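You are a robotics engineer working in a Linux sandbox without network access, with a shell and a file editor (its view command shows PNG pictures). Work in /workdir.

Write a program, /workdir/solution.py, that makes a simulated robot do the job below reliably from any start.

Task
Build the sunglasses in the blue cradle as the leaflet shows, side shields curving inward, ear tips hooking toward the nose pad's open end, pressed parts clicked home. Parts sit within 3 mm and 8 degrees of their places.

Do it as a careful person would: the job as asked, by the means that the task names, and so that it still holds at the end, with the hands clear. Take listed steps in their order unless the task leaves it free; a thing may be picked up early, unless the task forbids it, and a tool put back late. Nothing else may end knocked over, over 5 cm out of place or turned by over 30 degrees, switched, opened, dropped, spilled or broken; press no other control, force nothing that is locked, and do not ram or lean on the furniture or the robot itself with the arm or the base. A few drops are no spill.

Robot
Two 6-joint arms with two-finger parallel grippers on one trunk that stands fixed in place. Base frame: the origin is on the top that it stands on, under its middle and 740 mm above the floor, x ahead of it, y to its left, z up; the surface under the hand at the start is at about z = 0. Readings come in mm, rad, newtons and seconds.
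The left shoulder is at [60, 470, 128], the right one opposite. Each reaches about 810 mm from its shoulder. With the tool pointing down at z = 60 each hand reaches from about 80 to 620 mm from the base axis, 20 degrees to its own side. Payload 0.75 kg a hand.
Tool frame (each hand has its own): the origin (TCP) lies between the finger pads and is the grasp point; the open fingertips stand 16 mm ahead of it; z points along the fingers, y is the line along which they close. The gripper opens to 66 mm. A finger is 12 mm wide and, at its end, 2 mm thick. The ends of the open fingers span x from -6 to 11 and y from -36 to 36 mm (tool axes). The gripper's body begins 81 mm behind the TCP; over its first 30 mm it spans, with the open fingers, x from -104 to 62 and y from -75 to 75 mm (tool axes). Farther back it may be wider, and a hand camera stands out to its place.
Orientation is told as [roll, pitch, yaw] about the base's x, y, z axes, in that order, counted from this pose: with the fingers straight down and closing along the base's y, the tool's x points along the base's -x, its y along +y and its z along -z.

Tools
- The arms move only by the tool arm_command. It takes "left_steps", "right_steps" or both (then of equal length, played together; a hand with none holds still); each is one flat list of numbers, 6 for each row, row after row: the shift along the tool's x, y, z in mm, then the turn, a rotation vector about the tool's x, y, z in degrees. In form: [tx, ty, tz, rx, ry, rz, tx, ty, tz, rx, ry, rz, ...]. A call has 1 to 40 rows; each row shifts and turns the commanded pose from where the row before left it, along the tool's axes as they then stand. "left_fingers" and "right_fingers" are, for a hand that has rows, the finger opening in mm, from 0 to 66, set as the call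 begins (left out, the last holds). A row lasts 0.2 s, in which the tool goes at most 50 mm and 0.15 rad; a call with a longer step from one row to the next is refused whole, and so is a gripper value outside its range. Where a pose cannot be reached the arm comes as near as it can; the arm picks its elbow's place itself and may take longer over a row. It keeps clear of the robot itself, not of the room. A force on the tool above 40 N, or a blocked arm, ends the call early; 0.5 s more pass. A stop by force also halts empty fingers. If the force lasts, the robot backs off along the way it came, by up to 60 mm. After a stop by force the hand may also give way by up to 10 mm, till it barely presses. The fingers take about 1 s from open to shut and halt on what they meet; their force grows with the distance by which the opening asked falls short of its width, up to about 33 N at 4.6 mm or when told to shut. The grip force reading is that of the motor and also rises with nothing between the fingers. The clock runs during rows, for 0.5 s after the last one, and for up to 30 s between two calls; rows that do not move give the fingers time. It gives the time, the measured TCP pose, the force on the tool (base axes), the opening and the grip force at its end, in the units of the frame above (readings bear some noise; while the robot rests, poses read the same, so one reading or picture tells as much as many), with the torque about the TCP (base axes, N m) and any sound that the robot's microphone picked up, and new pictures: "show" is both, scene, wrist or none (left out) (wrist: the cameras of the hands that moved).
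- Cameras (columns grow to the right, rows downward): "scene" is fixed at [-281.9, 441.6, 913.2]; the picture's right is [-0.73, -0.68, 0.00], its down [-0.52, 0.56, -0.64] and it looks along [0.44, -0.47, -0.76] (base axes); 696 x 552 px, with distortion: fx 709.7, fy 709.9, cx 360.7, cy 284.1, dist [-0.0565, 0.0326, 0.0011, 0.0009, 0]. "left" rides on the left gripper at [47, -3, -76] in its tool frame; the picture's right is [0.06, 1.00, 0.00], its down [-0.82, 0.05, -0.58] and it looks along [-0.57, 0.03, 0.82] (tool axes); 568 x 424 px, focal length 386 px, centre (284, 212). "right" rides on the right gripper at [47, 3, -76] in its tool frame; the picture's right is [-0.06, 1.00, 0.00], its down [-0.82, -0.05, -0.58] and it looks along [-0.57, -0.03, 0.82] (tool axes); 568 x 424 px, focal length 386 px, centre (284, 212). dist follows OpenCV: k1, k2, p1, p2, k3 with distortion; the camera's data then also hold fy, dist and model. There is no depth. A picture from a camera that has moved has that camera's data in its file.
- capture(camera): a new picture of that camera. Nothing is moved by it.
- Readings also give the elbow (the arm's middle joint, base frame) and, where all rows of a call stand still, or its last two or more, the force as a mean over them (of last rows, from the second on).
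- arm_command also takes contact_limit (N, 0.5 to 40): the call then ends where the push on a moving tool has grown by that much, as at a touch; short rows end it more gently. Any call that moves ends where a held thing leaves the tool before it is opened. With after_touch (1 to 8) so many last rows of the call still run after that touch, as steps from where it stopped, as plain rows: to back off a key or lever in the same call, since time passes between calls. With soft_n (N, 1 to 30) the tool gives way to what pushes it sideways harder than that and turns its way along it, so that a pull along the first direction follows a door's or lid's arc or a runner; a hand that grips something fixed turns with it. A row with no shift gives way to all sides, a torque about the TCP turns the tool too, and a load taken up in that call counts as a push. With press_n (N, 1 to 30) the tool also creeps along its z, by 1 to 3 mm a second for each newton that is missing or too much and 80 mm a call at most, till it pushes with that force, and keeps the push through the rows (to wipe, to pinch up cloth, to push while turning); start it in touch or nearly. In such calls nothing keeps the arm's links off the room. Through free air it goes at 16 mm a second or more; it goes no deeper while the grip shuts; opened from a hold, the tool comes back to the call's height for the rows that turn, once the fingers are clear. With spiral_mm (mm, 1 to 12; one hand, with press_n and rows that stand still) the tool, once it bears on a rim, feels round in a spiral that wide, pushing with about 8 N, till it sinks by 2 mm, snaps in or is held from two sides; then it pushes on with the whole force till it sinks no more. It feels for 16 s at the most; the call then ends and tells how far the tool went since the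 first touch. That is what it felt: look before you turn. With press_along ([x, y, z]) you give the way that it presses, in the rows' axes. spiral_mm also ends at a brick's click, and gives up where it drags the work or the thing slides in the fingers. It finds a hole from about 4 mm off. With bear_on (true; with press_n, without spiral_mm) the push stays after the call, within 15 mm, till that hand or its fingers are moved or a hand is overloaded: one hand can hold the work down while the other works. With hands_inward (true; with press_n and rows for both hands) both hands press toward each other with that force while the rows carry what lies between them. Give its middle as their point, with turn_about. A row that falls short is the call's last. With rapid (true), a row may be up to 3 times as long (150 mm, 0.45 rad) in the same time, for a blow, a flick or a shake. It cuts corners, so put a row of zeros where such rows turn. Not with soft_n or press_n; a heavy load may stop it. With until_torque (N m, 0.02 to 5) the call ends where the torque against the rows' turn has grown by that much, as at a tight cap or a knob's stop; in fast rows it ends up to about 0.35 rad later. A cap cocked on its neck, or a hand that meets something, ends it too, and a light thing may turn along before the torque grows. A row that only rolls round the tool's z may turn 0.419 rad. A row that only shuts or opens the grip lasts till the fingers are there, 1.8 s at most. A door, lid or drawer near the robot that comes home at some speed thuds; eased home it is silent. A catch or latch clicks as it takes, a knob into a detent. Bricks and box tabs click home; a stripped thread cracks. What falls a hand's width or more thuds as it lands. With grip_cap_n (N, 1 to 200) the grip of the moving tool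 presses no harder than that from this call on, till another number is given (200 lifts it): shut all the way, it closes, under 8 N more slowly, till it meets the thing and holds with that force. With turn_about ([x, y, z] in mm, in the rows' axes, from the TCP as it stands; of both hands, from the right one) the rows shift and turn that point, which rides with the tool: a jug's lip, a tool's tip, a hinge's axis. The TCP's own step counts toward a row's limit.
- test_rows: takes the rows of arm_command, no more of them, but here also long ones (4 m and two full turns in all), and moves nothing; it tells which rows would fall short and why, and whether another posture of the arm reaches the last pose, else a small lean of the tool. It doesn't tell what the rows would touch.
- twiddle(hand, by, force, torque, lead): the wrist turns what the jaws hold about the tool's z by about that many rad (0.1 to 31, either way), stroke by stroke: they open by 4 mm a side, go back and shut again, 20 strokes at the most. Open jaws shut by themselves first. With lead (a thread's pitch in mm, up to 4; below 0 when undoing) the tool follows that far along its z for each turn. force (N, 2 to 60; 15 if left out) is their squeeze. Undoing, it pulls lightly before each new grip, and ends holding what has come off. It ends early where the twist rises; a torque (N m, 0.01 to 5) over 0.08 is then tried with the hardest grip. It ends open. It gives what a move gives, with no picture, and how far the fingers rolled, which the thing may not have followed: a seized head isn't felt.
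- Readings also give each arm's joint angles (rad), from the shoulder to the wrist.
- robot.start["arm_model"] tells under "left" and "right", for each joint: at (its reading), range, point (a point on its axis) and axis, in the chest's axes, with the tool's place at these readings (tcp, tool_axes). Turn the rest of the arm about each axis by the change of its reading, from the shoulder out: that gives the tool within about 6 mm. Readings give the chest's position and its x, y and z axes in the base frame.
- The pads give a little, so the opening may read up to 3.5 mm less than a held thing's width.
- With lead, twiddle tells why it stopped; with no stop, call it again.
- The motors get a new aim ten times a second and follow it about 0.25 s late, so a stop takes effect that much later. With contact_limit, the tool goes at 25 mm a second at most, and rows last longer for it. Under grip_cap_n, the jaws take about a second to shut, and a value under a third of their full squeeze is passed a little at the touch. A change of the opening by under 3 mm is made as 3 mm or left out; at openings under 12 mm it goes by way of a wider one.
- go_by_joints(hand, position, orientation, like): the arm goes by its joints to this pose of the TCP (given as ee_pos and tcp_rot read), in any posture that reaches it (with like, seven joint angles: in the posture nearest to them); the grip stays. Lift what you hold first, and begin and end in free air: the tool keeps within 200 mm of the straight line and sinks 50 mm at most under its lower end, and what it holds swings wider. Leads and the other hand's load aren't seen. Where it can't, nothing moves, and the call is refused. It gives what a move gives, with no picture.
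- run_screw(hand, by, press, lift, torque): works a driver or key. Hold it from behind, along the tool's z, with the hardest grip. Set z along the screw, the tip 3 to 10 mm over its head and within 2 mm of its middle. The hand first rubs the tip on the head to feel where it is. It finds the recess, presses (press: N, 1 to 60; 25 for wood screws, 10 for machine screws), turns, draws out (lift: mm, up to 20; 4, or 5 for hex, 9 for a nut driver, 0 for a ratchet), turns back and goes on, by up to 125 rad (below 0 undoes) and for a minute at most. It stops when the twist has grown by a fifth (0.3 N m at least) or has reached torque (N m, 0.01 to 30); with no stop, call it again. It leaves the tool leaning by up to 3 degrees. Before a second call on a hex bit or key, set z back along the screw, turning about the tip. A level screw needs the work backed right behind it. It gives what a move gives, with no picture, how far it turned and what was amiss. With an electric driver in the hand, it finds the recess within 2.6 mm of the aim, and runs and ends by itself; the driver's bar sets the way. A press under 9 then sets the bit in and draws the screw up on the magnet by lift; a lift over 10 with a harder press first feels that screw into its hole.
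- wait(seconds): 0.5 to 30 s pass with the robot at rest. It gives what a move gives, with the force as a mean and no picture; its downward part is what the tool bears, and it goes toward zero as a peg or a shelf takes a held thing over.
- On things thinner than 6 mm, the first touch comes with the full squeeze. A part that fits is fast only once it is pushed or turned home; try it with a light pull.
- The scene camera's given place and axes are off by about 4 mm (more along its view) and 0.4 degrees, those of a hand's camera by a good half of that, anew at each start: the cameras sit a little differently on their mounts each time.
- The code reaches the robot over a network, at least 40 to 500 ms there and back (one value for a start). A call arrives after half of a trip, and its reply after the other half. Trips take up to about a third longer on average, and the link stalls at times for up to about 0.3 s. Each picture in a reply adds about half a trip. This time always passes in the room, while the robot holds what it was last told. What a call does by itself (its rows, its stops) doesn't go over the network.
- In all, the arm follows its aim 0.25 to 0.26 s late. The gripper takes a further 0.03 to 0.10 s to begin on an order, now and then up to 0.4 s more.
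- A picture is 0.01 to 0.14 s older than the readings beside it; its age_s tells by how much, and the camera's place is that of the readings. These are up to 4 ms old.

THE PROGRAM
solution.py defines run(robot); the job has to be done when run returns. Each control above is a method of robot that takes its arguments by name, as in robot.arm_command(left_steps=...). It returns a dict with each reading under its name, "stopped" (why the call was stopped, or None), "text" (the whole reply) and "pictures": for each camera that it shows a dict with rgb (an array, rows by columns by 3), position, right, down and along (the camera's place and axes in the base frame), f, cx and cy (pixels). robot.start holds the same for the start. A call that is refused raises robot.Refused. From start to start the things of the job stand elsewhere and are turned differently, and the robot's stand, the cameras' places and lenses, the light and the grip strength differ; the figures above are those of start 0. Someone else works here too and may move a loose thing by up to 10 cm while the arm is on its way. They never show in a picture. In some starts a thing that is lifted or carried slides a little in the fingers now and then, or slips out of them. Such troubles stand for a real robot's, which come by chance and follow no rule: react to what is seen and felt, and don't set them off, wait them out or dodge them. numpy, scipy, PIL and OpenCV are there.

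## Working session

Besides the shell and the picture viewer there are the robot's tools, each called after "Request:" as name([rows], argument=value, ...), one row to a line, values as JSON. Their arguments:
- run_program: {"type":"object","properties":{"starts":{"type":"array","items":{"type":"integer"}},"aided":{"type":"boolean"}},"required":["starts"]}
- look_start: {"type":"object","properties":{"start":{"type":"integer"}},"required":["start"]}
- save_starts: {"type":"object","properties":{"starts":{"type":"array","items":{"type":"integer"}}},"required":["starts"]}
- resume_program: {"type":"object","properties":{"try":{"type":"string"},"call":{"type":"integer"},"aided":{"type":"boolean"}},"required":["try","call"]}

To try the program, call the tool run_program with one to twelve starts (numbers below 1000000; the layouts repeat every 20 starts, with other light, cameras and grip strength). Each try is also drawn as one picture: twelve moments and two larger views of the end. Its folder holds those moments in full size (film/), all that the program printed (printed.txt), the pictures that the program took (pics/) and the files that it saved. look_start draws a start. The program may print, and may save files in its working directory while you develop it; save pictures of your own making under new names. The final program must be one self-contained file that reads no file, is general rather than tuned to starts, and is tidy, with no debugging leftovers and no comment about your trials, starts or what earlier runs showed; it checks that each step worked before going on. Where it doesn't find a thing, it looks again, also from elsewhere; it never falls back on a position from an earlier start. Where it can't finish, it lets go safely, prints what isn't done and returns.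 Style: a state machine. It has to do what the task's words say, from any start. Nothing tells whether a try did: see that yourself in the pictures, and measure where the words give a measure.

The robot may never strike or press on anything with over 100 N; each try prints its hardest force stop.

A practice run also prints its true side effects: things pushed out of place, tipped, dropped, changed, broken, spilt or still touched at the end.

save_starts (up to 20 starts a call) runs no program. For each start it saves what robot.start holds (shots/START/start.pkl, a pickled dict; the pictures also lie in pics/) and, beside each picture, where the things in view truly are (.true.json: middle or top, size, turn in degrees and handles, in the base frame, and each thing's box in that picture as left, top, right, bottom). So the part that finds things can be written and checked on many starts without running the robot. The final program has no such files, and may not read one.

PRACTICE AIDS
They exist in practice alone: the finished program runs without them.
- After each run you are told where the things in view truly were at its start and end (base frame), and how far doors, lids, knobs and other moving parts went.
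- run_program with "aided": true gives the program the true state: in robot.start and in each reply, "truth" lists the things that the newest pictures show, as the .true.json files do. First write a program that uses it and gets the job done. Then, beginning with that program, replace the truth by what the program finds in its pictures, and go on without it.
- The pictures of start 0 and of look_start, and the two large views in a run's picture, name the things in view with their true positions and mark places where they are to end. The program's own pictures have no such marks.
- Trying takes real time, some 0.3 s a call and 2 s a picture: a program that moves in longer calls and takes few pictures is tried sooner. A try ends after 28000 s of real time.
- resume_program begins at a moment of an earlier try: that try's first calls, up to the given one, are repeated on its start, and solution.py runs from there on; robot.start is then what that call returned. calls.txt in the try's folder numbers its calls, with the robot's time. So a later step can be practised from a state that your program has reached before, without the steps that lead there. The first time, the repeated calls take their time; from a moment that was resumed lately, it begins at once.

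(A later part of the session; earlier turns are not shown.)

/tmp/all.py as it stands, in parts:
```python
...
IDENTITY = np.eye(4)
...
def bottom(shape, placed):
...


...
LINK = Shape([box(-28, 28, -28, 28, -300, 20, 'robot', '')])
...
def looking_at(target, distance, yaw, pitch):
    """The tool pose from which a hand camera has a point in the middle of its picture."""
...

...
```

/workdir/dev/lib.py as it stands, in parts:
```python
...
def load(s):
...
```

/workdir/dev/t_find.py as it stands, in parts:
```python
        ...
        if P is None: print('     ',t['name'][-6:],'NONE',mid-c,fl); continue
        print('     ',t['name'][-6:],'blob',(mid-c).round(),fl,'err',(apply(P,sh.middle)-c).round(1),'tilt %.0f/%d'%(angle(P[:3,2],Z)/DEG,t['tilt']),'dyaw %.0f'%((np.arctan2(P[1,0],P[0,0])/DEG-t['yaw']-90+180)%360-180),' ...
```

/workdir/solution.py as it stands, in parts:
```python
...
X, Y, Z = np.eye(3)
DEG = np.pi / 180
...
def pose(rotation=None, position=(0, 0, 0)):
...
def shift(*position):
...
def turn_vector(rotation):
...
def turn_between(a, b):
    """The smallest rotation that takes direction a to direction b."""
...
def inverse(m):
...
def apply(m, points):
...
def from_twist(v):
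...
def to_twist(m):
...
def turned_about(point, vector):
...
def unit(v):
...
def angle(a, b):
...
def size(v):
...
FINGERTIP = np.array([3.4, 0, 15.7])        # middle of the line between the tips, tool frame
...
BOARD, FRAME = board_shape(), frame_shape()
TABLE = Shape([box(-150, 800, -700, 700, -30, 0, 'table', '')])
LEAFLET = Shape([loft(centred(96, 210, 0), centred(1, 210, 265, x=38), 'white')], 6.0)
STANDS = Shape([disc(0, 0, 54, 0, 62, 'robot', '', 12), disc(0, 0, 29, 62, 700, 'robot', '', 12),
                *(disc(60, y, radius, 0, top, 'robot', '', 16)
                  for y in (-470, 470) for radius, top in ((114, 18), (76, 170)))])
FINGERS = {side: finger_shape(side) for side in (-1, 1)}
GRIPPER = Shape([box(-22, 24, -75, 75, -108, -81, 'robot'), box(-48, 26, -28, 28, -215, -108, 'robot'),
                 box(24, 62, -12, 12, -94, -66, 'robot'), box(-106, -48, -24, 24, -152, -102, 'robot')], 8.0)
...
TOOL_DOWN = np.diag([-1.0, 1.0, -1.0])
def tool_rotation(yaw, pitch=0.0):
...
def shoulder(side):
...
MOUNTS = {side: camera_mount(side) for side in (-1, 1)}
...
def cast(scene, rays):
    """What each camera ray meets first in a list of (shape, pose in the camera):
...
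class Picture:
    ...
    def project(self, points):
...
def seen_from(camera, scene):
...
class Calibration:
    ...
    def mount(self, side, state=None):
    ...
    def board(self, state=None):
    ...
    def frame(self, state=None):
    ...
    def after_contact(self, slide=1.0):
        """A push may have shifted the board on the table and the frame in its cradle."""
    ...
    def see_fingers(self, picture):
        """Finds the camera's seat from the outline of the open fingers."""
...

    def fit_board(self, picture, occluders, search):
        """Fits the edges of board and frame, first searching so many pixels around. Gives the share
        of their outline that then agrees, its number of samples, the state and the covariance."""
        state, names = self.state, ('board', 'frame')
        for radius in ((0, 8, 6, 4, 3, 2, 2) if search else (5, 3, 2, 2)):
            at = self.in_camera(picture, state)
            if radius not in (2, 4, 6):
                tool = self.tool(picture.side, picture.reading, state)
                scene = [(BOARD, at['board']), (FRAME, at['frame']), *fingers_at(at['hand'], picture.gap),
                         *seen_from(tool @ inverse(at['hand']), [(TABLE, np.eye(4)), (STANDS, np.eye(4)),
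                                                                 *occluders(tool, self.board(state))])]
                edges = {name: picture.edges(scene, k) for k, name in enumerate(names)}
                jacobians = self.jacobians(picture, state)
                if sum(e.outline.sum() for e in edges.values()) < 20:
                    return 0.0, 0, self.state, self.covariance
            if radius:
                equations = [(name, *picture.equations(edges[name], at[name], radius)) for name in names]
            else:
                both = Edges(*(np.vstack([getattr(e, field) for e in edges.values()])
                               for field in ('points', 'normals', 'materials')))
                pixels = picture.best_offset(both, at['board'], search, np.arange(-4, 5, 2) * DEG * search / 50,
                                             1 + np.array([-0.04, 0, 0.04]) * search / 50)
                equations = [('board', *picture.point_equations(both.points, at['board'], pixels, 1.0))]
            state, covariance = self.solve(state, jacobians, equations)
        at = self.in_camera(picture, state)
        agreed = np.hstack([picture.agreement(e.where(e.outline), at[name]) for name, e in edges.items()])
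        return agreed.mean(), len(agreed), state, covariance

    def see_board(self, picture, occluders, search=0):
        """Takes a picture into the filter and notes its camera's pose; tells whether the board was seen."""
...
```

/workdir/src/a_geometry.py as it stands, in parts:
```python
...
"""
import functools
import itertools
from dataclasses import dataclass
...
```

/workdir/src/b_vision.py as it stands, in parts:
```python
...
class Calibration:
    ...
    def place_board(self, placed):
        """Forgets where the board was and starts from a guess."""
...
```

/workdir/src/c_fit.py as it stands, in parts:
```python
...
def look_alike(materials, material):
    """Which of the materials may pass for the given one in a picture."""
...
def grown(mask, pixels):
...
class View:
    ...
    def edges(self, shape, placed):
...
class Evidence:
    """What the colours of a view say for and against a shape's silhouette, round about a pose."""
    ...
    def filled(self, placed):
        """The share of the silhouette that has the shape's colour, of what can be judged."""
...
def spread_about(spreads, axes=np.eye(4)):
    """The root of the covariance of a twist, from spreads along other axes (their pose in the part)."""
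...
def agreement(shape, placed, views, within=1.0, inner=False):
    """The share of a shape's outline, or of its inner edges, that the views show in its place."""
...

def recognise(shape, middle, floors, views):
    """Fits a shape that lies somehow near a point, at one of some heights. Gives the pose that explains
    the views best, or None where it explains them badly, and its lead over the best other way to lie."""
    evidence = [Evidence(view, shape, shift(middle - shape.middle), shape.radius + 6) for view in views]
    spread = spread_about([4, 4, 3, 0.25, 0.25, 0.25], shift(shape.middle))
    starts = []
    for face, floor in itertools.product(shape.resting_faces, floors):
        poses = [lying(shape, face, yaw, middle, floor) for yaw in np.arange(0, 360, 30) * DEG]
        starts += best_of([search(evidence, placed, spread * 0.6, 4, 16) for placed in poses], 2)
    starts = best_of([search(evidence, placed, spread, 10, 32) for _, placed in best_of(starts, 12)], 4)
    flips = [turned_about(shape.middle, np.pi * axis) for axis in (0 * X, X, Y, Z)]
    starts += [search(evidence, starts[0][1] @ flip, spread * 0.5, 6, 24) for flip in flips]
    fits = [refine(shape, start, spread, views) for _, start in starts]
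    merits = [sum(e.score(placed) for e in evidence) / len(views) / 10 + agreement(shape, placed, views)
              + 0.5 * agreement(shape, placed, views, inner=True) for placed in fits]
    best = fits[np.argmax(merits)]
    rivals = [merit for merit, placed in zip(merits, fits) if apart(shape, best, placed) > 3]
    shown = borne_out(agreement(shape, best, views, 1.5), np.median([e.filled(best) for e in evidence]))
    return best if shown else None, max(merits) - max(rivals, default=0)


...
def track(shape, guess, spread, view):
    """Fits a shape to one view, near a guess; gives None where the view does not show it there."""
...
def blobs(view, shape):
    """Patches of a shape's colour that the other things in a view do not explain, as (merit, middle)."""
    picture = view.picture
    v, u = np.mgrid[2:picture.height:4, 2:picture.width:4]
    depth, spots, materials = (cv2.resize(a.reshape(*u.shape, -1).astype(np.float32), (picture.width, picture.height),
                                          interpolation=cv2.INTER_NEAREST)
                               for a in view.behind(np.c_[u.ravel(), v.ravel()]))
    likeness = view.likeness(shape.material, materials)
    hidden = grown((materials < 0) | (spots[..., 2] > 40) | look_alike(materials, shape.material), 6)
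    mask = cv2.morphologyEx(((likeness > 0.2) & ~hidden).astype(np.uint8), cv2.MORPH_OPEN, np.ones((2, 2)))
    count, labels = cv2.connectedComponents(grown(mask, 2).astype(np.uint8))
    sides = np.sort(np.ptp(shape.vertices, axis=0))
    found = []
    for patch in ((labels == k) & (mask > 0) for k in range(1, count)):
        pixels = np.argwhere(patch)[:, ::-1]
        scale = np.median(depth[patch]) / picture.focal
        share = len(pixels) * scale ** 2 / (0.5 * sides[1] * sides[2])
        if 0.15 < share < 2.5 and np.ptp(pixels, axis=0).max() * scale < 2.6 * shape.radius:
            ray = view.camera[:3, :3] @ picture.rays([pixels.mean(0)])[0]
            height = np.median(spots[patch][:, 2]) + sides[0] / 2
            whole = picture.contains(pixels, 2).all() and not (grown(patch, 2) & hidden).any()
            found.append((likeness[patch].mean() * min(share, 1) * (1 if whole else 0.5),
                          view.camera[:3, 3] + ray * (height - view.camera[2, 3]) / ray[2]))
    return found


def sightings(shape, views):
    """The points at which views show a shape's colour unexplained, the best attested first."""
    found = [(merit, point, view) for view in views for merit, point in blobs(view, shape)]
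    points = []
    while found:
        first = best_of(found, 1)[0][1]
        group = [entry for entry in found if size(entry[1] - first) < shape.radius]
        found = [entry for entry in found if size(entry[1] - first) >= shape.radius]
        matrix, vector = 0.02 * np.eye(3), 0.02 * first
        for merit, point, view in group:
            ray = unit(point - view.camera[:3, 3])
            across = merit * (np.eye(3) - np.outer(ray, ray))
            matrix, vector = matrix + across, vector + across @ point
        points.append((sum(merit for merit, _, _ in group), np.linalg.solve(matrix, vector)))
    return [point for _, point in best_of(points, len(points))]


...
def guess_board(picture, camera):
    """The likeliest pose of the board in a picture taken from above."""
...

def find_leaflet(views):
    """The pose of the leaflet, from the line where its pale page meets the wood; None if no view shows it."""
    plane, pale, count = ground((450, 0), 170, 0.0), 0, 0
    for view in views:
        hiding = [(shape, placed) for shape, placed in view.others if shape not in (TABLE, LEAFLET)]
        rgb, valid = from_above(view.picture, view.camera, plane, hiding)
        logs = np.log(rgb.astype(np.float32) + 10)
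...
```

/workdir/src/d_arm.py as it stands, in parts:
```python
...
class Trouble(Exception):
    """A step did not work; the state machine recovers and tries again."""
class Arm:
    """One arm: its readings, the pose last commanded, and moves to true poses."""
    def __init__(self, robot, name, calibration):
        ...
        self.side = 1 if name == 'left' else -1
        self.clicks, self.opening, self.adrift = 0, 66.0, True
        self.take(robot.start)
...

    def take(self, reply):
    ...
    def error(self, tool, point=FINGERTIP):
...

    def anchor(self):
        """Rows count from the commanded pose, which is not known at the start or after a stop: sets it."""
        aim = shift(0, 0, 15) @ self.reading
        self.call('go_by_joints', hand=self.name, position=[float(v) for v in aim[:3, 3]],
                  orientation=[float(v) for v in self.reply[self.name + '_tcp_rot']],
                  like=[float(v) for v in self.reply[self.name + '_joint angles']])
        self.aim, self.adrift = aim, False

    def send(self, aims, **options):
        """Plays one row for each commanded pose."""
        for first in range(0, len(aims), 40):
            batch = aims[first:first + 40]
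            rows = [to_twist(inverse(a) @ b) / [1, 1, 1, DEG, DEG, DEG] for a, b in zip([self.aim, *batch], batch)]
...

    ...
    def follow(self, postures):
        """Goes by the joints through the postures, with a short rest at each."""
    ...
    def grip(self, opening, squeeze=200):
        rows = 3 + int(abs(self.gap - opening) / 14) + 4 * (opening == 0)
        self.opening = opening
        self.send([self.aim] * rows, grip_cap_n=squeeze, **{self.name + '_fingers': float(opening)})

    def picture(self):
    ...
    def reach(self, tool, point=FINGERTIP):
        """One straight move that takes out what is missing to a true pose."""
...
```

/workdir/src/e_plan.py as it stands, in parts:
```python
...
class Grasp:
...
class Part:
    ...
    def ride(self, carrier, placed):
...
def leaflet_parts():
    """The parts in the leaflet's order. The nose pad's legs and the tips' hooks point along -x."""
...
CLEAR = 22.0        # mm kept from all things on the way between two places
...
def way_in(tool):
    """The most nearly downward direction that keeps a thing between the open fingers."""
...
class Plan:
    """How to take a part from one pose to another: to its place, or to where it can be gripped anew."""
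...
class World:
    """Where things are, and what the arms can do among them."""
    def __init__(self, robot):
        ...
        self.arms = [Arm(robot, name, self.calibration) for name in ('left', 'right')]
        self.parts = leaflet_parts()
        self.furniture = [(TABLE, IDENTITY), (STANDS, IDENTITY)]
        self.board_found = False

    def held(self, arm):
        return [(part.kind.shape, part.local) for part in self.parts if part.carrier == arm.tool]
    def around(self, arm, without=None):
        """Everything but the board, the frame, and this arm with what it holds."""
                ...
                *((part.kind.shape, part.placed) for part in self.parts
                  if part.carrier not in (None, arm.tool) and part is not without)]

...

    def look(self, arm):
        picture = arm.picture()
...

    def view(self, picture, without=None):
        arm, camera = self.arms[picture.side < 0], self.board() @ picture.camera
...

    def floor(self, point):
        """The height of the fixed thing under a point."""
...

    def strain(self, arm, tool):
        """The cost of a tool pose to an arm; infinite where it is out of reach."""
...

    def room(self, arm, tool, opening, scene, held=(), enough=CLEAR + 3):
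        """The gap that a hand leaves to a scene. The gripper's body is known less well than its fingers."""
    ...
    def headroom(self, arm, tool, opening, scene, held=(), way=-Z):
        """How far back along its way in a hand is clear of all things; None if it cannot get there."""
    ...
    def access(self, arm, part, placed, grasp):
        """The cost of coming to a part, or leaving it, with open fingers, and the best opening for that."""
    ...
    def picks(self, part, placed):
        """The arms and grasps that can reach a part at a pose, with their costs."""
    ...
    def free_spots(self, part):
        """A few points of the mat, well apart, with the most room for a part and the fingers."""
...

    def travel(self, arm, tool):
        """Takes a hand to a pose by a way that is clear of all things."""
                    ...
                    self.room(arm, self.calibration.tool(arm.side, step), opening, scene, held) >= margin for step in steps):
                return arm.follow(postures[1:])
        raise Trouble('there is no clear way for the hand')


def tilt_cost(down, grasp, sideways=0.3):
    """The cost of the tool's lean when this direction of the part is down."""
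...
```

```bash
cd /workdir && python3 - <<'EOF'
p='src/c_fit.py'; s=open(p).read()
s=s.replace("hidden = grown((materials < 0) | (spots[..., 2] > 40) | look_alike(materials, shape.material), 6)",
"""hidden = grown((materials < 0) | (spots[..., 2] > 40) | look_alike(materials, shape.material)
                   | look_alike(materials, 'robot'), 6)""")
open(p,'w').write(s)

p='src/e_plan.py'; s=open(p).read()
a=s.index("    def look(self, arm):"); b=s.index("    def view(self")
s=s[:a]+'''    def take_in(self, picture):
        arm = self.arms[picture.side < 0]
        self.calibration.see_board(picture, seen_from(self.board(), self.around(arm)), self.held(arm))
        return picture

    def look(self, arm):
        return self.take_in(arm.picture())

'''+s[b:]
a=s.index("    def floor(self, point):"); b=s.index("    def strain(self")
s=s[:a]+'''    def floors(self, point):
        """The heights on which a thing with its middle at a point may lie."""
        fixed = [(BOARD, self.board()), (FRAME, self.frame()), (TABLE, IDENTITY)]
        rays = np.array([Z, Z + 0.024 * X, Z - 0.024 * X, Z + 0.024 * Y, Z - 0.024 * Y])
        heights = np.maximum(500 - cast(seen_from(pose(TOOL_DOWN, (*point[:2], 500)), fixed), rays)[0], 0)
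        return sorted({3 * round(height / 3) for height in heights if height < max(point[2], heights.min() + 1)})

'''+s[b:]
s=s.replace('''    def travel(self, arm, tool):''','''    def lookouts(self, point):
        """An arm and the tool poses from which its camera sees a point freely, from several sides."""
        def poses(arm):
            scene, radial = self.scene(arm), np.arctan2(*(point - shoulder(arm.side))[1::-1])
            for azimuth, pitch in ((60, 12), (-35, 0), (125, 0), (-110, 0), (15, 30), (90, 28), (-70, 28)):
                for distance in (230, 280, 340):
                    tool = looking_at(point, distance, radial + azimuth * arm.side * DEG, pitch * DEG)
                    camera = tool @ MOUNTS[arm.side]
                    if (self.strain(arm, tool) < np.inf and self.room(arm, tool, 66, scene) >= CLEAR
                            and cast(seen_from(camera, scene), Z[None])[0][0] > distance - 25):
                        yield tool
                        break
        choices = [(arm, list(poses(arm))) for arm in self.arms]
        return max(choices, key=lambda choice: min(len(choice[1]), 3) + choice[0].side * point[1] / 1000)

    def park(self, arms):
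        for arm in arms:
            parked = pose(tool_rotation(0), (260, 400 * arm.side, 230))
            if size(arm.error(parked)) > 40:
                self.travel(arm, parked)

    def travel(self, arm, tool):''')
open(p,'w').write(s)
EOF
cat > src/f_job.py <<'EOF'


# ---------------------------------------------------------------- the state machine

MOST_TROUBLES = 10          # for one part, before the job is given up
FIRM = 31.0                 # N: the press that clicks a part home
FEELERS = [(0, 0), (0.7, 0), (-0.7, 0), (0, 0.6), (0, -0.6), (1.4, 0), (-1.4, 0)]    # mm beside a mouth, in turn


def upright_spread(placed, point, spreads, across=Y):
    """The spread of a part's pose about a point: along two level axes, the second near across, and up."""
    forth = unit(np.cross(across, Z))
    return spread_about(spreads, inverse(placed) @ pose(np.c_[forth, np.cross(Z, forth), Z], point))


class Job:
    """Each state is a method that gives the next state. A Trouble in any of them leads to recover."""

    def __init__(self, robot):
        self.world = World(robot)
        self.part, self.plan, self.gripped = self.world.parts[0], None, None
        self.surveys, self.overview = 0, []

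    def run(self):
        state = self.prepare
        while state:
            try:
                state = state()
            except Trouble as trouble:
                print(f'{self.part.name}: {trouble}')
                self.part.troubles += 1
                state = self.recover if self.part.troubles < MOST_TROUBLES + 3 else None
        missing = [part.name for part in self.world.parts if not part.done]
        print('Not done: ' + ', '.join(missing) if missing else 'The sunglasses are built.')

    # -------- finding

    def prepare(self):
        for arm in self.world.arms:
            arm.anchor()
        for part in self.world.parts:
            if part.store is not None:
                part.carrier, part.local = self.world.board, part.store
        return self.survey

    def survey(self):
        """Looks over the table with both hands, from other places each time."""
        world, random = self.world, np.random.default_rng(self.surveys)
        self.surveys, self.overview, world.board_found = self.surveys + 1, [], False
        for views in ([((185, 90), 350, 35), ((185, 270), 350, 35)], [((400, 100), 400, 0), ((170, 60), 260, 12)]):
            for arm in reversed(world.arms):
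                if not world.held(arm):
                    arm.grip(66)
                for (x, y), distance, pitch in views:
                    dx, dy, yaw = random.uniform(-1, 1, 3) * (30, 40, 0.4) * (self.surveys > 1)
                    world.travel(arm, looking_at((x + dx, y * arm.side + dy, 0), distance, yaw, pitch * DEG))
                    self.overview.append(self.find_board(arm))
                if views[0][1] > 350:
                    world.park([arm])
        if sum(picture.shows_board for picture in self.overview) < 4:
            world.board_found = False
            raise Trouble('the board is not seen')
        leaflet = find_leaflet([world.view(picture) for picture in self.overview])
        if leaflet is not None:
            world.furniture[2:] = [(LEAFLET, leaflet)]
        return self.carry if self.holder() else self.find

    def find_board(self, arm):
        """One picture of the survey; the board is sought in all of it if it is not where it was."""
        world, picture = self.world, arm.picture()
        if not arm.seated and not world.held(arm):
            arm.seated = world.calibration.see_fingers(picture)
        if self.surveys > 1 or world.board_found:
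            world.take_in(picture)
        if not picture.shows_board and not world.board_found:
            world.calibration.place_board(guess_board(picture, arm.tool() @ world.calibration.mount(arm.side)))
            world.take_in(picture)
        world.board_found |= picture.shows_board
        return picture

    def find(self):
        """Takes a close look at what the survey shows of the parts that are missing."""
        world = self.world
        for part in world.parts:
            if part.carrier is None:
                points = sightings(part.kind.shape, [world.view(picture) for picture in self.overview])
                any(self.identify(part, point) for point in points[:5])
        if self.part.carrier is None:
            raise Trouble('it is not found')
        return self.choose

    def identify(self, part, point):
        """Finds how a part lies near a point, from as many sides as it takes to be sure."""
        world, shape, pictures, placed = self.world, part.kind.shape, [], None
        part.carrier = None
        arm, tools = world.lookouts(point)
        world.park(other for other in world.arms if other is not arm)
        arm.grip(66)
        for tool in tools[:5]:
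            world.travel(arm, tool)
            pictures.append(world.look(arm))
            if len(pictures) > 1:
                views = [world.view(picture) for picture in pictures]
                near = [seen for seen in sightings(shape, views) if size(seen - point) < 35]
                middle = near[0] if near else point
                placed, lead = recognise(shape, middle, world.floors(middle), views)
                if lead > 0.12 if placed is not None else len(pictures) > 1 + bool(near):
                    break
        if placed is not None:
            part.ride(world.board, placed)
        return placed is not None

    def sight(self, arm, part, spreads, point=None):
        """Takes a picture and finds a part that stands still in it, near where it is thought to be."""
        view, placed = self.world.view(self.world.look(arm), part), part.placed
        point = apply(placed, part.kind.shape.middle) if point is None else point
        return track(part.kind.shape, placed, upright_spread(placed, point, spreads), view)

    # -------- taking

    def choose(self):
        """Turns to the next part of the leaflet and plans how to move it."""
        world = self.world
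        waiting = [part for part in world.parts if not part.done]
        if not waiting:
            return self.finish
        part = self.part = waiting[0]
        if part.carrier is None:
            return self.survey
        for twin in waiting[1:]:
            if twin.kind is part.kind and twin.carrier and twin.placed[1, 3] > part.placed[1, 3]:
                (part.carrier, part.local), (twin.carrier, twin.local) = ((twin.carrier, twin.local),
                                                                          (part.carrier, part.local))
        world.park(world.arms)
        self.plan = world.plan(part, part.placed, world.picks(part, part.placed))
        if not self.plan:
            part.carrier = None
            raise Trouble('there is no way to grip it')
        return self.pick

    def pick(self):
        """Comes down on the part with open fingers, watching it, and grips it."""
        world, part, arm, grasp = self.world, self.part, self.plan.arm, self.plan.grasp
        way, opening = way_in(part.placed @ grasp.hand), world.access(arm, part, part.placed, grasp)[1]

        def hand(height):
            return shift(-height * way) @ part.placed @ grasp.hand

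        arm.grip(opening)
        hover = world.headroom(arm, hand(0), opening, world.scene(arm), way=way)
        world.travel(arm, hand(hover + 12))
        arm.reach(hand(hover + 8))
        for height in (hover, 18):
            arm.lower(hand(height), way=way)
            placed = self.sight(arm, part, [2, 2, 0.3, 0.03, 0.03, 0.05])
            if placed is not None:
                part.ride(world.board, placed)
            elif height < hover or in_view(arm, apply(part.placed, grasp.pinch.middle)):
                part.carrier = None
                raise Trouble('it is not where it was')
        if arm.lower(hand(0), way=way, stride=5) > 2:
            raise Trouble('the fingers met something on the way down')
        arm.grip(0, part.kind.squeeze)
        if not self.grips():
            arm.grip(opening)
            raise Trouble('the fingers did not close on it')
        return self.lift

    def grips(self):
        return -3.5 < self.plan.arm.gap - self.plan.grasp.pinch.width < 1.5

    def holder(self):
        return self.plan.arm if self.plan and self.part.carrier == self.plan.arm.tool else None

    def lift(self):
        """Measures the part in the fingers while its height is known, and lifts it clear."""
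        world, part, arm, pinch = self.world, self.part, self.plan.arm, self.plan.grasp.pinch
        part.ride(arm.tool, part.placed)
        part.local = self.gripped = between_pads(part.local, pinch)
        self.watch(self.world.look(arm), [1.5, 0.5, 0.4, 0.03, 0.04, 0.03])
        self.gripped = part.local
        world.calibration.after_contact(0.5)
        self.withdraw(arm)
        if not self.grips() or not self.watch(world.look(arm)):
            raise Trouble('it is not seen in the fingers')
        return self.carry

    def watch(self, picture, spreads=(0.4, 0.5, 0.8, 0.03, 0.02, 0.03)):
        """Finds the held part in a picture: as it was gripped, or else slid in the fingers."""
        part, arm = self.part, self.plan.arm
        shape, view, tool = part.kind.shape, self.world.view(picture, part), arm.tool()
        guess, fits = tool @ self.gripped, []
        for widths in (spreads, (3, 0.5, 4, 0.04, 0.2, 0.04)):
            placed = track(shape, guess, upright_spread(guess, apply(tool, FINGERTIP), widths, tool[:3, 1]), view)
            fits.append(-1 if placed is None else agreement(shape, placed, [view], 1.5))
            if fits[-1] > max([-1, *(fit + 0.15 for fit in fits[:-1])]):
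                part.ride(arm.tool, placed)
                self.gripped = part.local if widths is not spreads else self.gripped
            if fits[-1] > 0.8:
                break
        return max(fits) >= 0

    def withdraw(self, arm):
        """Takes a hand straight up until it is clear of all things."""
        world = self.world
        hand = arm, arm.tool(), arm.gap, world.scene(arm), world.held(arm)
        if world.room(*hand) < CLEAR:
            height = world.headroom(*hand) or 60
            arm.rise(height, careful=max(height - 25, 8))

    # -------- carrying and fitting

    def carry(self):
        """Takes the held part above where it is to go; plans anew if it sits otherwise than planned."""
        world, part, arm = self.world, self.part, self.plan.arm
        slid = to_twist(part.local @ self.plan.grasp.hand)
        if size(slid[3:]) > 8 * DEG or size(apply(from_twist(slid), FINGERTIP) - FINGERTIP) > 4:
            grasp = Grasp(self.plan.grasp.pinch, inverse(part.local))
            self.plan = world.plan(part, None, [(arm, grasp, 0)]) or self.plan
        hover = world.headroom(arm, self.holding(0), arm.gap, world.scene(arm), world.held(arm)) or 60
        world.travel(arm, self.holding(hover + 15))
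        arm.reach(self.holding(hover + 8), part.local[:3, 3])
        return self.set_down if self.plan.symmetry is None else self.insert

    def holding(self, height, aside=(0, 0)):
        """The tool pose that has the held part so far above where it is to go."""
        part, plan = self.part, self.plan
        if plan.symmetry is None:
            return shift(*aside, height) @ plan.target @ inverse(part.local)
        place = self.world.frame() @ part.place
        if part.mate:
            top = apply(part.mate.placed, (0, 0, place[2, 3] + min(height, part.kind.lead) - part.mate.placed[2, 3]))
            place[:2, 3] = top[:2]
        return place @ shift(*aside, height) @ plan.symmetry @ inverse(part.local)

    def sight_mouth(self):
        """One picture that shows the held part together with what it goes on."""
        world, mate = self.world, self.part.mate
        picture = world.look(self.plan.arm)
        if not self.grips() or not self.watch(picture):
            raise Trouble('it is not seen in the fingers')
        if not picture.shows_board:
            world.board_found = False
            raise Trouble('the frame is not seen')
        if mate:
            seated = world.frame() @ mate.place
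            spread = upright_spread(seated, seated[:3, 3], [0.3, 0.3, 0.2, 0.015, 0.015, 0.015])
            placed = track(mate.kind.shape, seated, spread, world.view(picture, mate))
            if placed is None:
                raise Trouble(f'the {mate.name} is not seen')
            mate.ride(world.frame, placed)

    def sink(self, height, aside=(0, 0), **options):
        """Lowers the held part to a height above its place; gives the distance that is left."""
        return self.plan.arm.lower(self.holding(height, aside), self.part.local[:3, 3], **options)

    def insert(self):
        """Aims the part at its mouth, feels it in, and presses it home if that is done in the grip."""
        part, kind, arm = self.part, self.part.kind, self.plan.arm
        clicks, inside = arm.clicks, max(kind.lead - 6, kind.let_go)
        for aside in FEELERS:
            for above in (18, 6):
                self.sink(kind.lead + above, aside)
                self.sight_mouth()
            self.sink(kind.lead + 1.5, aside, stride=2)
            if self.sink(inside, aside, stride=1.5) < 2.5:
                break
            arm.rise(kind.lead + 22 - (arm.error(self.holding(0)) @ -Z))
            self.world.calibration.after_contact(0.5)
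        else:
            raise Trouble('it does not go in')
        if kind.seated_by == 'grip':
            self.sink(-4, aside, stride=2, press=FIRM, within=9)
            if arm.clicks == clicks:
                raise Trouble('it does not click')
        elif self.sink(kind.let_go, aside, stride=4) > 4:
            raise Trouble('it sticks on the way down')
        part.clicked = arm.clicks > clicks
        self.let_go(self.world.frame, self.world.frame() @ part.place)
        return self.check

    def let_go(self, carrier, placed):
        world, part, arm, pinch = self.world, self.part, self.plan.arm, self.plan.grasp.pinch
        opening = world.access(arm, part, part.placed, Grasp(pinch, inverse(part.local)))[1]
        part.ride(carrier, placed)
        arm.grip(opening or pinch.width + 6)
        world.calibration.after_contact()
        self.withdraw(arm)

    def set_down(self):
        """Puts the part on the mat, from where it can be gripped better."""
        part = self.part
        self.sink(15)
        self.sight_mouth()
        self.sink(bottom(part.kind.shape, self.plan.settled) - bottom(part.kind.shape, self.plan.target) - 0.5, stride=3)
        self.let_go(self.world.board, self.plan.settled)
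        part.troubles += 1
        if part.troubles >= MOST_TROUBLES or not self.identify(part, apply(part.placed, part.kind.shape.middle)):
            raise Trouble('it does not lie as it was put down')
        return self.choose

    def check(self):
        """Looks whether the part is in its place, and goes on by what is still to do."""
        world, part = self.world, self.part
        if not part.clicked:
            place = world.frame() @ part.place
            placed = self.sight(self.plan.arm, part, [1, 1, 1.5, 0.05, 0.05, 0.04])
            away = to_twist(inverse(place) @ placed) if placed is not None else np.full(6, np.inf)
            pressable = part.kind.seated_by == 'fingertips'
            if size(away[:2]) > 2.5 or away[2] > (6 if pressable else 2.5) or size(away[3:]) > (12 if pressable else 7) * DEG:
                self.identify(part, apply(place, part.kind.shape.middle))
                raise Trouble('it is not in its place')
            if pressable:
                return self.press
        part.done = True
        return self.choose

    def press(self):
        """Clicks the part home with the shut fingertips."""
        world, part, arm = self.world, self.part, self.plan.arm
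        top, clicks = part.kind.shape.vertices[:, 2].max(), arm.clicks
        yaws = [pose(tool_rotation(yaw)) @ shift(-FINGERTIP) for yaw in np.arange(0, 360, 15) * DEG]

        def hand(turned, height):
            return shift(apply(world.frame() @ part.place, (0, 0, top + height))) @ turned

        turned = min(yaws, key=lambda turned: world.strain(arm, hand(turned, 0))
                     + size(turn_vector(arm.tool()[:3, :3].T @ turned[:3, :3]))
                     + 20 * (world.room(arm, hand(turned, 0), 0, world.scene(arm, part), enough=3) < 2))
        arm.grip(0)
        hover = world.headroom(arm, hand(turned, 0), 0, world.scene(arm)) or 60
        world.travel(arm, hand(turned, hover + 12))
        arm.reach(hand(turned, hover + 5))
        arm.lower(hand(turned, 14))
        world.look(arm)
        arm.lower(hand(turned, 5), stride=4)
        arm.lower(hand(turned, -5), stride=2, press=FIRM, within=11)
        part.clicked = arm.clicks > clicks
        world.calibration.after_contact()
        self.withdraw(arm)
        if not part.clicked:
            arm.grip(66)
            part.troubles += 1
            if part.troubles >= MOST_TROUBLES:
                raise Trouble('it does not click')
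        return self.check

    # -------- trouble, and the end

    def recover(self):
        """Frees the hands, sees whether the part is still held, and picks up the job from there."""
        world, part = self.world, self.part
        if self.holder() and not self.grips():
            part.carrier = None
        for arm in world.arms:
            self.withdraw(arm)
            if arm.adrift:
                arm.anchor()
        if part.troubles >= MOST_TROUBLES:
            return self.finish
        if not world.board_found:
            return self.survey
        return self.carry if self.holder() else self.choose

    def finish(self):
        """Puts down what is still held and takes the hands away."""
        world, part, arm = self.world, self.part, self.holder()
        if arm:
            shape, placed = part.kind.shape, part.placed
            spot = min((spot for _, spot in world.free_spots(part)), key=lambda spot: size(spot - placed[:3, 3]))
            target = shift(*(spot - apply(placed, shape.middle))[:2], spot[2] - bottom(shape, placed)) @ placed
            self.plan = Plan(arm, self.plan.grasp, target, 0)
            world.travel(arm, self.holding(120))
            self.sink(0)
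            self.let_go(world.board, target)
        world.park(world.arms)


def in_view(arm, point):
    """Whether a point is well inside the picture of a hand's camera."""
    return angle(apply(inverse(arm.tool() @ MOUNTS[arm.side]), point), Z) < 24 * DEG


def between_pads(local, pinch):
    """A part's pose in the tool once the fingers have squared and centred it."""
    axis, middle = local[:3, :3] @ pinch.axis, apply(local, pinch.middle)
    squared = turned_about(middle, turn_vector(turn_between(axis, np.sign(axis[1]) * Y))) @ local
    return shift(0, -middle[1], 0) @ squared


def run(robot):
    Job(robot).run()
EOF
python3 - <<'EOF'
p='/workdir/src/d_arm.py'; s=open(p).read()
s=s.replace("self.clicks, self.opening, self.adrift = 0, 66.0, True","self.clicks, self.opening, self.adrift, self.seated = 0, None, True, False")
s=s.replace("""        rows = 3 + int(abs(self.gap - opening) / 14) + 4 * (opening == 0)
        self.opening = opening
        self.send([self.aim] * rows, grip_cap_n=squeeze, **{self.name + '_fingers': float(opening)})
""","""        if opening != self.opening:
            rows = 3 + int(abs(self.gap - opening) / 14) + 4 * (opening == 0)
            self.opening = opening
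            self.send([self.aim] * rows, grip_cap_n=squeeze, **{self.name + '_fingers': float(opening)})
""")
open(p,'w').write(s)
EOF
cat > dev/trace.py <<'EOF'


# ================= development wrapper (not part of the final program)
import builtins,re,time,pickle,traceback
_log=open('log.txt','w',buffering=1); np.set_printoptions(precision=2,suppress=True,linewidth=250)
def log(*a): builtins.print(re.sub(r'\[ ','[',re.sub(' +',' ',' '.join(map(str,a)))),file=_log)
def print(*a): builtins.print(*a); log('!!',*a)
class D: job=None; n=0; calls=0; view=None; fits=[]; steps=False; save=True
def tw(m): return to_twist(m)*[1,1,1,57.3,57.3,57.3]
def wrap(owner,name,before=None,after=None):
    f=getattr(owner,name) if owner else globals()[name]
    @functools.wraps(f)
    def g(*a,**k):
        if before: before(*a,**k)
        r=f(*a,**k)
        if after: after(r,*a,**k)
        return r
    setattr(owner,name,g) if owner else globals().__setitem__(name,g)
def draw(pic,scene,name,ks):
    im=cv2.resize(np.ascontiguousarray(pic.rgb),None,fx=2,fy=2,interpolation=cv2.INTER_CUBIC)
    for k in ks:
        e=pic.edges(scene,k)
        for p,o in zip(pic.project(apply(scene[k][1],e.points)),e.outline):
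            cv2.circle(im,tuple(int(v) for v in ((p+.5)*2-.5)*16),12,(255,0,255) if o else (0,255,0),-1,cv2.LINE_AA,4)
    cv2.imwrite(name+'.jpg',im[::-1,::-1,::-1],[1,88])
def now(): return max(a.reply['time_s'] for a in D.job.world.arms)
def _state(name):
    def b(self): D.job=self; log(f'== {name} [{self.part.name}] t={now():.0f} call={D.calls} cpu={time.process_time():.0f}')
    return b
for _n in 'prepare survey find choose pick lift carry insert set_down check press recover finish'.split(): wrap(Job,_n,_state(_n))
def _call(r,a,control,**k):
    extra=[l for l in a.reply['text'].split('\n') if not l.startswith(('left','right','chest','time_s','picture'))]
    if extra and not k.get('show'): log('   reply',extra)
def _count(a,control,**k): D.calls+=1
wrap(Arm,'call',_count,_call)
def _pic(p,a): D.n+=1; p.n=D.n; D.truth=a.reply.get('truth')
wrap(Arm,'picture',None,_pic)
def _fb(r,c,p,st,h,search): p.tries=getattr(p,'tries',[])+[(search,round(float(r[0]),2),r[1])]
wrap(Calibration,'fit_board',None,_fb)
def _take(p,w,_):
    log(f' pic {p.n} {"L" if p.side>0 else "R"}',p.shows_board,p.tries,'board',w.board()[:2,3],'%.1f'%tw(w.board())[5],'frame',tw(inverse(w.board())@w.frame())[[0,1,5]])
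    if not p.shows_board or D.job.surveys and len(D.job.overview)<8:
        v=w.view(p); draw(p,seen_from(v.camera,[(BOARD,w.board()),(FRAME,w.frame())]+v.others),f'o{p.n:03d}_board',[0,1])
wrap(World,'take_in',None,_take)
def _track(r,shape,guess,spread,view):
    w=D.job.world; p=view.picture; P=guess if r is None else r; p.k=getattr(p,'k',0)+1
    m=apply(P,shape.middle)-apply(guess,shape.middle)
    log(f'   track {shape.material}','NONE' if r is None else '','moved',m,turn_vector(P[:3,:3]@guess[:3,:3].T)*57.3,'at',apply(inverse(w.frame())@P,(0,0,0)),'out %.2f/%.2f filled %.2f'%(agreement(shape,P,[view]),agreement(shape,P,[view],1.5),Evidence(view,shape,guess,14).filled(P)))
    draw(p,seen_from(view.camera,[(shape,P)]+view.others),f'o{p.n:03d}_{p.k}{shape.material}',[0,2])
    if D.save: pickle.dump(dict(rgb=p.rgb,f=p.focal,c=p.centre,side=p.side,gap=p.gap,camera=view.camera,guess=guess,spread=spread,result=r,shape=key(shape),others=[(key(s),m) for s,m in view.others]),open(f't{p.n:03d}_{p.k}.pkl','wb'))
def key(s):
    for n in 'BOARD FRAME TABLE LEAFLET STANDS GRIPPER LINK'.split():
        if s is globals()[n]: return n
    for k in (-1,1):
        if s is FINGERS[k]: return k
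    return s.material
wrap(None,'track',None,_track)
def _rec(r,shape,middle,floors,views):
    P,lead=r; w=D.job.world
    log('   recognise',shape.material,floors,len(views),'lead %.2f'%lead,None if P is None else (apply(P,shape.middle),'tilt %.0f yaw %.0f'%(angle(P[:3,2],Z)/DEG,np.arctan2(P[1,0],P[0,0])/DEG)))
    if P is not None:
        for v in views: draw(v.picture,seen_from(v.camera,[(shape,P)]+v.others),f'o{v.picture.n:03d}_rec',[0])
wrap(None,'recognise',None,_rec)
wrap(None,'sightings',None,lambda r,s,v:log('   sightings',s.material,[p.round() for p in r[:5]]))
wrap(None,'find_leaflet',None,lambda r,v:log('   leaflet',None if r is None else tw(r)))
def _plan(pl,w,part,placed,picks):
    if pl is None: return log('   plan NONE')
    g=pl.grasp; a=(part.placed@g.hand); b=pl.target@g.hand
    log(f'   plan {pl.arm.name} pinch {g.pinch.axis} {g.pinch.width} tilt {angle(a[:3,2],-Z)/DEG:.0f}>{angle(b[:3,2],-Z)/DEG:.0f} cost {pl.cost:.1f}','REST' if pl.symmetry is None else '')
wrap(World,'plan',None,_plan)
_lower=Arm.lower
def lower(a,tool,point=FINGERTIP,**k):
    c,go,rows=D.calls,Arm.go,[]
    def traced(self,aim): go(self,aim); rows.append('%.1f,%.1f,%.1f/%.0f'%(*self.error(tool,point),self.force[2]))
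    Arm.go=traced
    try: r=_lower(a,tool,point,**k)
    finally: Arm.go=go
    log(f'   lower left {r:.1f} err',a.error(tool,point)[:2],'rot',turn_vector(tool[:3,:3]@a.tool()[:3,:3].T)*57.3,'n',D.calls-c,'F',a.force,'gap',a.gap)
    if k.get('stride',7)<=2 or r>1: log('      steps',' '.join(rows))
    return r
Arm.lower=lower
_rise=Arm.rise
def rise(a,height,careful=12.0):
    top,go,rows=shift(0,0,height)@a.tool(),Arm.go,[]
    def traced(self,aim): go(self,aim); rows.append(self.error(top))
    Arm.go=traced
    try: _rise(a,height,careful)
    finally: Arm.go=go
    log(f'   rise {height:.0f} n {len(rows)} worst',np.abs(np.array(rows))[:,:2].max(0),'gap',a.gap)
Arm.rise=rise
wrap(Arm,'grip',None,lambda r,a,o,s=200:log(f'   grip {o} -> {a.gap}'))
wrap(World,'travel',None,lambda r,w,a,t:log(f'   travel {a.name} to',t[:3,3].round(),'err',a.error(t).round(1)))
_run=run
def run(robot):
    try: _run(robot)
    except Exception: log(traceback.format_exc()); raise
    log('end t',now(),'calls',D.calls,'pics',D.n,'cpu %.0f'%time.process_time())
EOF
cat > mk.sh <<'EOF'
cd /workdir; cat src/[a-f]_*.py dev/trace.py $1 > solution.py; python3 -m py_compile solution.py
EOF
sh mk.sh
```

```text
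(no output)
```

Request:
run_program(starts=[0], aided=true)

```text
start 0: the program ran to its end; ended at 4 s after 14 calls; force stops 0; side effects: none; picture: runs/023_start0/film.png
truly, at the start (base frame, mm): black side shield middle [132.0, 35.0, 20.0], turned 50.0 degrees; black side shield middle [261.0, 64.0, 20.0], turned 47.0 degrees; brown lens middle [120.0, 100.0, 23.0], turned -90.0 degrees; red temple arm middle [230.0, -163.0, 59.0], turned -90.0 degrees; yellow ear tip middle [222.0, 175.0, 39.0], turned -90.0 degrees; brown lens middle [120.0, -160.0, 23.0], turned -90.0 degrees; blue temple arm middle [230.0, 107.0, 59.0], turned -90.0 degrees; green ear tip middle [222.0, -235.0, 39.0], turned -90.0 degrees; orange nose pad middle [265.0, 193.0, 14.0], turned -91.0 degrees; white frame front middle [195.0, -30.0, 24.0], turned -90.0 degrees; sunglasses board middle [175.0, -30.0, 17.0], turned -90.0 degrees; sunglasses leaflet middle [514.0, -69.0, 133.0], turned -79.0 degrees
truly, at the end (base frame, mm): black side shield middle [132.0, 35.0, 20.0], turned 50.0 degrees; black side shield middle [261.0, 64.0, 20.0], turned 47.0 degrees; brown lens middle [120.0, 100.0, 23.0], turned -90.0 degrees; red temple arm middle [230.0, -163.0, 59.0], turned -90.0 degrees; yellow ear tip middle [222.0, 175.0, 39.0], turned -90.0 degrees; brown lens middle [120.0, -160.0, 23.0], turned -90.0 degrees; blue temple arm middle [230.0, 107.0, 59.0], turned -90.0 degrees; green ear tip middle [222.0, -235.0, 39.0], turned -90.0 degrees; orange nose pad middle [265.0, 193.0, 14.0], turned -91.0 degrees; white frame front middle [195.0, -30.0, 24.0], turned -90.0 degrees; sunglasses board middle [175.0, -30.0, 17.0], turned -90.0 degrees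; sunglasses leaflet middle [514.0, -69.0, 133.0], turned -79.0 degrees
left lens: a move was refused: it found no way there; nothing moved
left lens: a move was refused: it found no way there; nothing moved
left lens: a move was refused: it found no way there; nothing moved
left lens: a move was refused: it found no way there; nothing moved
left lens: a move was refused: it found no way there; nothing moved
left lens: a move was refused: it found no way there; nothing moved
left lens: a move was refused: it found no way there; nothing moved
left lens: a move was refused: it found no way there; nothing moved
left lens: a move was refused: it found no way there; nothing moved
left lens: a move was refused: it found no way there; nothing moved
left lens: a move was refused: it found no way there; nothing moved
left lens: a move was refused: it found no way there; nothing moved
left lens: a move was refused: it found no way there; nothing moved
Not done: left lens, right lens, nose pad, red temple, blue temple, left shield, right shield, yellow ear tip, green ear tip
```

```bash
cd /workdir && head -20 runs/023_start0/log.txt; head -c 1500 runs/023_start0/calls.txt; python3 -c "
import pickle
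for n in range(20):
    s=pickle.load(open(f'shots/{n}/start.pkl','rb')); print(n,s['left_ee_pos'],s['left_tcp_rot'],s['right_ee_pos'],s['right_tcp_rot'])"
```

```text
== prepare [left lens] t=0 call=0 cpu=0
!! left lens: a move was refused: it found no way there; nothing moved
== recover [left lens] t=1 call=2 cpu=0
!! left lens: a move was refused: it found no way there; nothing moved
== recover [left lens] t=1 call=3 cpu=0
!! left lens: a move was refused: it found no way there; nothing moved
== recover [left lens] t=1 call=4 cpu=0
!! left lens: a move was refused: it found no way there; nothing moved
== recover [left lens] t=1 call=5 cpu=0
!! left lens: a move was refused: it found no way there; nothing moved
== recover [left lens] t=1 call=6 cpu=0
!! left lens: a move was refused: it found no way there; nothing moved
== recover [left lens] t=1 call=7 cpu=0
!! left lens: a move was refused: it found no way there; nothing moved
== recover [left lens] t=1 call=8 cpu=0
!! left lens: a move was refused: it found no way there; nothing moved
== recover [left lens] t=1 call=9 cpu=0
!! left lens: a move was refused: it found no way there; nothing moved
== recover [left lens] t=1 call=10 cpu=0
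!! left lens: a move was refused: it found no way there; nothing moved
1 0.9 s go_by_joints
0 [365.1, 435.3, 273.2] [0.004, 0.014, 0.0] [289.2, 1.2, 226.6] [-0.009, 0.005, 0.004]
1 [311.4, 279.6, 311.7] [0.009, 0.011, -0.004] [287.9, -24.3, 224.5] [-0.016, 0.009, 0.003]
2 [316.7, 482.6, 248.2] [0.002, 0.012, 0.0] [395.8, -469.0, 203.6] [0.0, 0.014, 0.001]
3 [289.4, 302.6, 336.8] [0.009, 0.011, 0.0] [396.0, -469.8, 203.6] [-0.002, 0.012, 0.0]
4 [381.1, 294.1, 226.5] [0.007, 0.014, -0.002] [288.4, -17.8, 224.3] [-0.016, 0.009, 0.005]
5 [433.1, 351.2, 226.5] [0.005, 0.014, 0.0] [348.8, -53.2, 224.7] [-0.014, 0.01, 0.004]
6 [361.8, 463.9, 272.1] [0.004, 0.014, 0.002] [395.2, -470.1, 203.1] [-0.002, 0.015, 0.003]
7 [286.1, 394.4, 263.9] [0.005, 0.009, 0.0] [395.5, -469.3, 203.3] [0.002, 0.014, -0.002]
8 [275.9, 371.2, 340.4] [0.003, 0.01, 0.0] [289.9, 4.2, 213.2] [-0.033, 0.016, 0.004]
9 [368.0, 343.2, 254.2] [0.005, 0.012, 0.0] [350.9, -38.1, 224.4] [-0.014, 0.011, 0.004]
10 [295.0, 414.6, 254.2] [0.005, 0.01, 0.0] [395.3, -470.1, 203.1] [-0.002, 0.014, 0.004]
11 [266.2, 323.4, 355.1] [0.007, 0.009, 0.0] [395.4, -470.6, 203.3] [-0.003, 0.014, 0.002]
12 [348.9, 489.8, 320.8] [0.002, 0.014, 0.002] [395.5, -470.3, 203.6] [-0.002, 0.014, 0.003]
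13 [244.1, 340.5, 356.7] [0.007, 0.007, 0.002] [395.5, -469.1, 203.3] [0.0, 0.014, 0.003]
14 [268.0, 232.0, 328.5] [0.01, 0.009, -0.001] [288.4, -12.4, 224.5] [-0.014, 0.009, 0.004]
15 [386.3, 317.9, 272.2] [0.005, 0.01, -0.003] [287.4, -27.2, 224.6] [-0.014, 0.009, 0.004]
16 [360.4, 256.8, 226.4] [0.009, 0.012, -0.002] [347.3, -60.5, 224.5] [-0.014, 0.01, 0.005]
17 [312.6, 352.7, 252.8] [0.005, 0.012, 0.0] [288.9, 2.9, 224.1] [-0.012, 0.007, 0.002]
18 [341.0, 412.1, 298.4] [0.004, 0.011, 0.002] [395.4, -470.4, 203.2] [-0.002, 0.014, 0.002]
19 [287.0, 430.8, 344.3] [0.0, 0.012, -0.002] [395.7, -469.8, 203.4] [-0.004, 0.012, 0.005]
```

```bash
cd /workdir && python3 - <<'EOF'
p='src/d_arm.py'; s=open(p).read()
a=s.index("    def anchor(self):"); b=s.index("    def send(self")
s=s[:a]+'''    def anchor(self):
        """Rows count from the commanded pose, which is only roughly known at the start and after
        a stop. In free air, a move to where it is thought to be sets it exactly."""
        m = self.aim[:3, :3] @ TOOL_DOWN
        angles = np.arctan2(m[2, 1], m[2, 2]), -np.arcsin(m[2, 0]), np.arctan2(m[1, 0], m[0, 0])
        with contextlib.suppress(self.robot.Refused):
            self.take(self.robot.go_by_joints(hand=self.name, position=self.aim[:3, 3].tolist(),
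                                              orientation=np.array(angles).tolist(),
                                              like=np.array(self.reply[self.name + '_joint angles']).tolist()))
            self.adrift = bool(self.reply['stopped'])

'''+s[b:]
open(p,'w').write(s)
p='src/a_geometry.py'; s=open(p).read()
s=s.replace("import functools\n","import contextlib\nimport functools\n")
open(p,'w').write(s)
p='src/e_plan.py'; s=open(p).read()
s=s.replace("""                return arm.follow(postures[1:])
""","""                arm.follow(postures[1:])
                if arm.adrift and self.room(arm, tool, opening, scene, held, 60) > 50:
                    arm.anchor()
                return
""")
s=s.replace("""        self.parts = leaflet_parts()
""","""        self.parts = leaflet_parts()
        for part in self.parts:
            if part.store is not None:
                part.carrier, part.local = self.board, part.store
""")
s=s.replace("if part.carrier not in (None, arm.tool) and part is not without)]","if part.carrier not in (None, arm.tool) and part is not without)]")
open(p,'w').write(s)
p='src/f_job.py'; s=open(p).read()
a=s.index("    def prepare(self):"); b=s.index("    def survey(self")
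s=s[:a]+s[b:]
s=s.replace("state = self.prepare","state = self.survey")
s=s.replace("""            if arm.adrift:
                arm.anchor()
""","")
open(p,'w').write(s)
p='dev/trace.py'; s=open(p).read()
s=s.replace("'prepare survey","'survey")
s=s.replace("_run=run","wrap(Arm,'anchor',lambda a:log('   anchor lag',tw(inverse(a.reading)@a.aim)),lambda r,a:log('   anchored',not a.adrift,tw(inverse(a.reading)@a.aim)))\n_run=run")
open(p,'w').write(s)
EOF
sh mk.sh
```

```text
(no output)
```

Request:
run_program(starts=[0], aided=true)

```text
start 0: the program ran to its end; ended at 630 s after 351 calls; force stops 0; side effects: none; picture: runs/024_start0/film.png
truly, at the start (base frame, mm): black side shield middle [132.0, 35.0, 20.0], turned 50.0 degrees; black side shield middle [261.0, 64.0, 20.0], turned 47.0 degrees; brown lens middle [120.0, 100.0, 23.0], turned -90.0 degrees; red temple arm middle [230.0, -163.0, 59.0], turned -90.0 degrees; yellow ear tip middle [222.0, 175.0, 39.0], turned -90.0 degrees; brown lens middle [120.0, -160.0, 23.0], turned -90.0 degrees; blue temple arm middle [230.0, 107.0, 59.0], turned -90.0 degrees; green ear tip middle [222.0, -235.0, 39.0], turned -90.0 degrees; orange nose pad middle [265.0, 193.0, 14.0], turned -91.0 degrees; white frame front middle [195.0, -30.0, 24.0], turned -90.0 degrees; sunglasses board middle [175.0, -30.0, 17.0], turned -90.0 degrees; sunglasses leaflet middle [514.0, -69.0, 133.0], turned -79.0 degrees
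truly, at the end (base frame, mm): black side shield middle [132.0, 36.0, 20.0], turned 50.0 degrees; black side shield middle [261.0, 64.0, 20.0], turned 47.0 degrees; brown lens middle [195.0, 5.0, 23.0], turned -92.0 degrees; red temple arm middle [230.0, -163.0, 59.0], turned -90.0 degrees; yellow ear tip middle [222.0, 175.0, 39.0], turned -90.0 degrees; brown lens middle [197.0, -61.0, 25.0], turned -91.0 degrees; blue temple arm middle [230.0, 107.0, 59.0], turned -90.0 degrees; green ear tip middle [222.0, -235.0, 39.0], turned -90.0 degrees; orange nose pad middle [265.0, 193.0, 14.0], turned -91.0 degrees; white frame front middle [195.0, -29.0, 24.0], turned -90.0 degrees; sunglasses leaflet middle [514.0, -69.0, 133.0], turned -79.0 degrees; sunglasses board middle [175.0, -30.0, 17.0], turned -90.0 degrees
right lens: it is not in its place
right lens: there is no way to grip it
right lens: there is no way to grip it
right lens: there is no way to grip it
right lens: there is no way to grip it
right lens: there is no clear way for the hand
right lens: there is no clear way for the hand
right lens: there is no way to grip it
right lens: there is no clear way for the hand
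Not done: right lens, nose pad, red temple, blue temple, left shield, right shield, yellow ear tip, green ear tip
```

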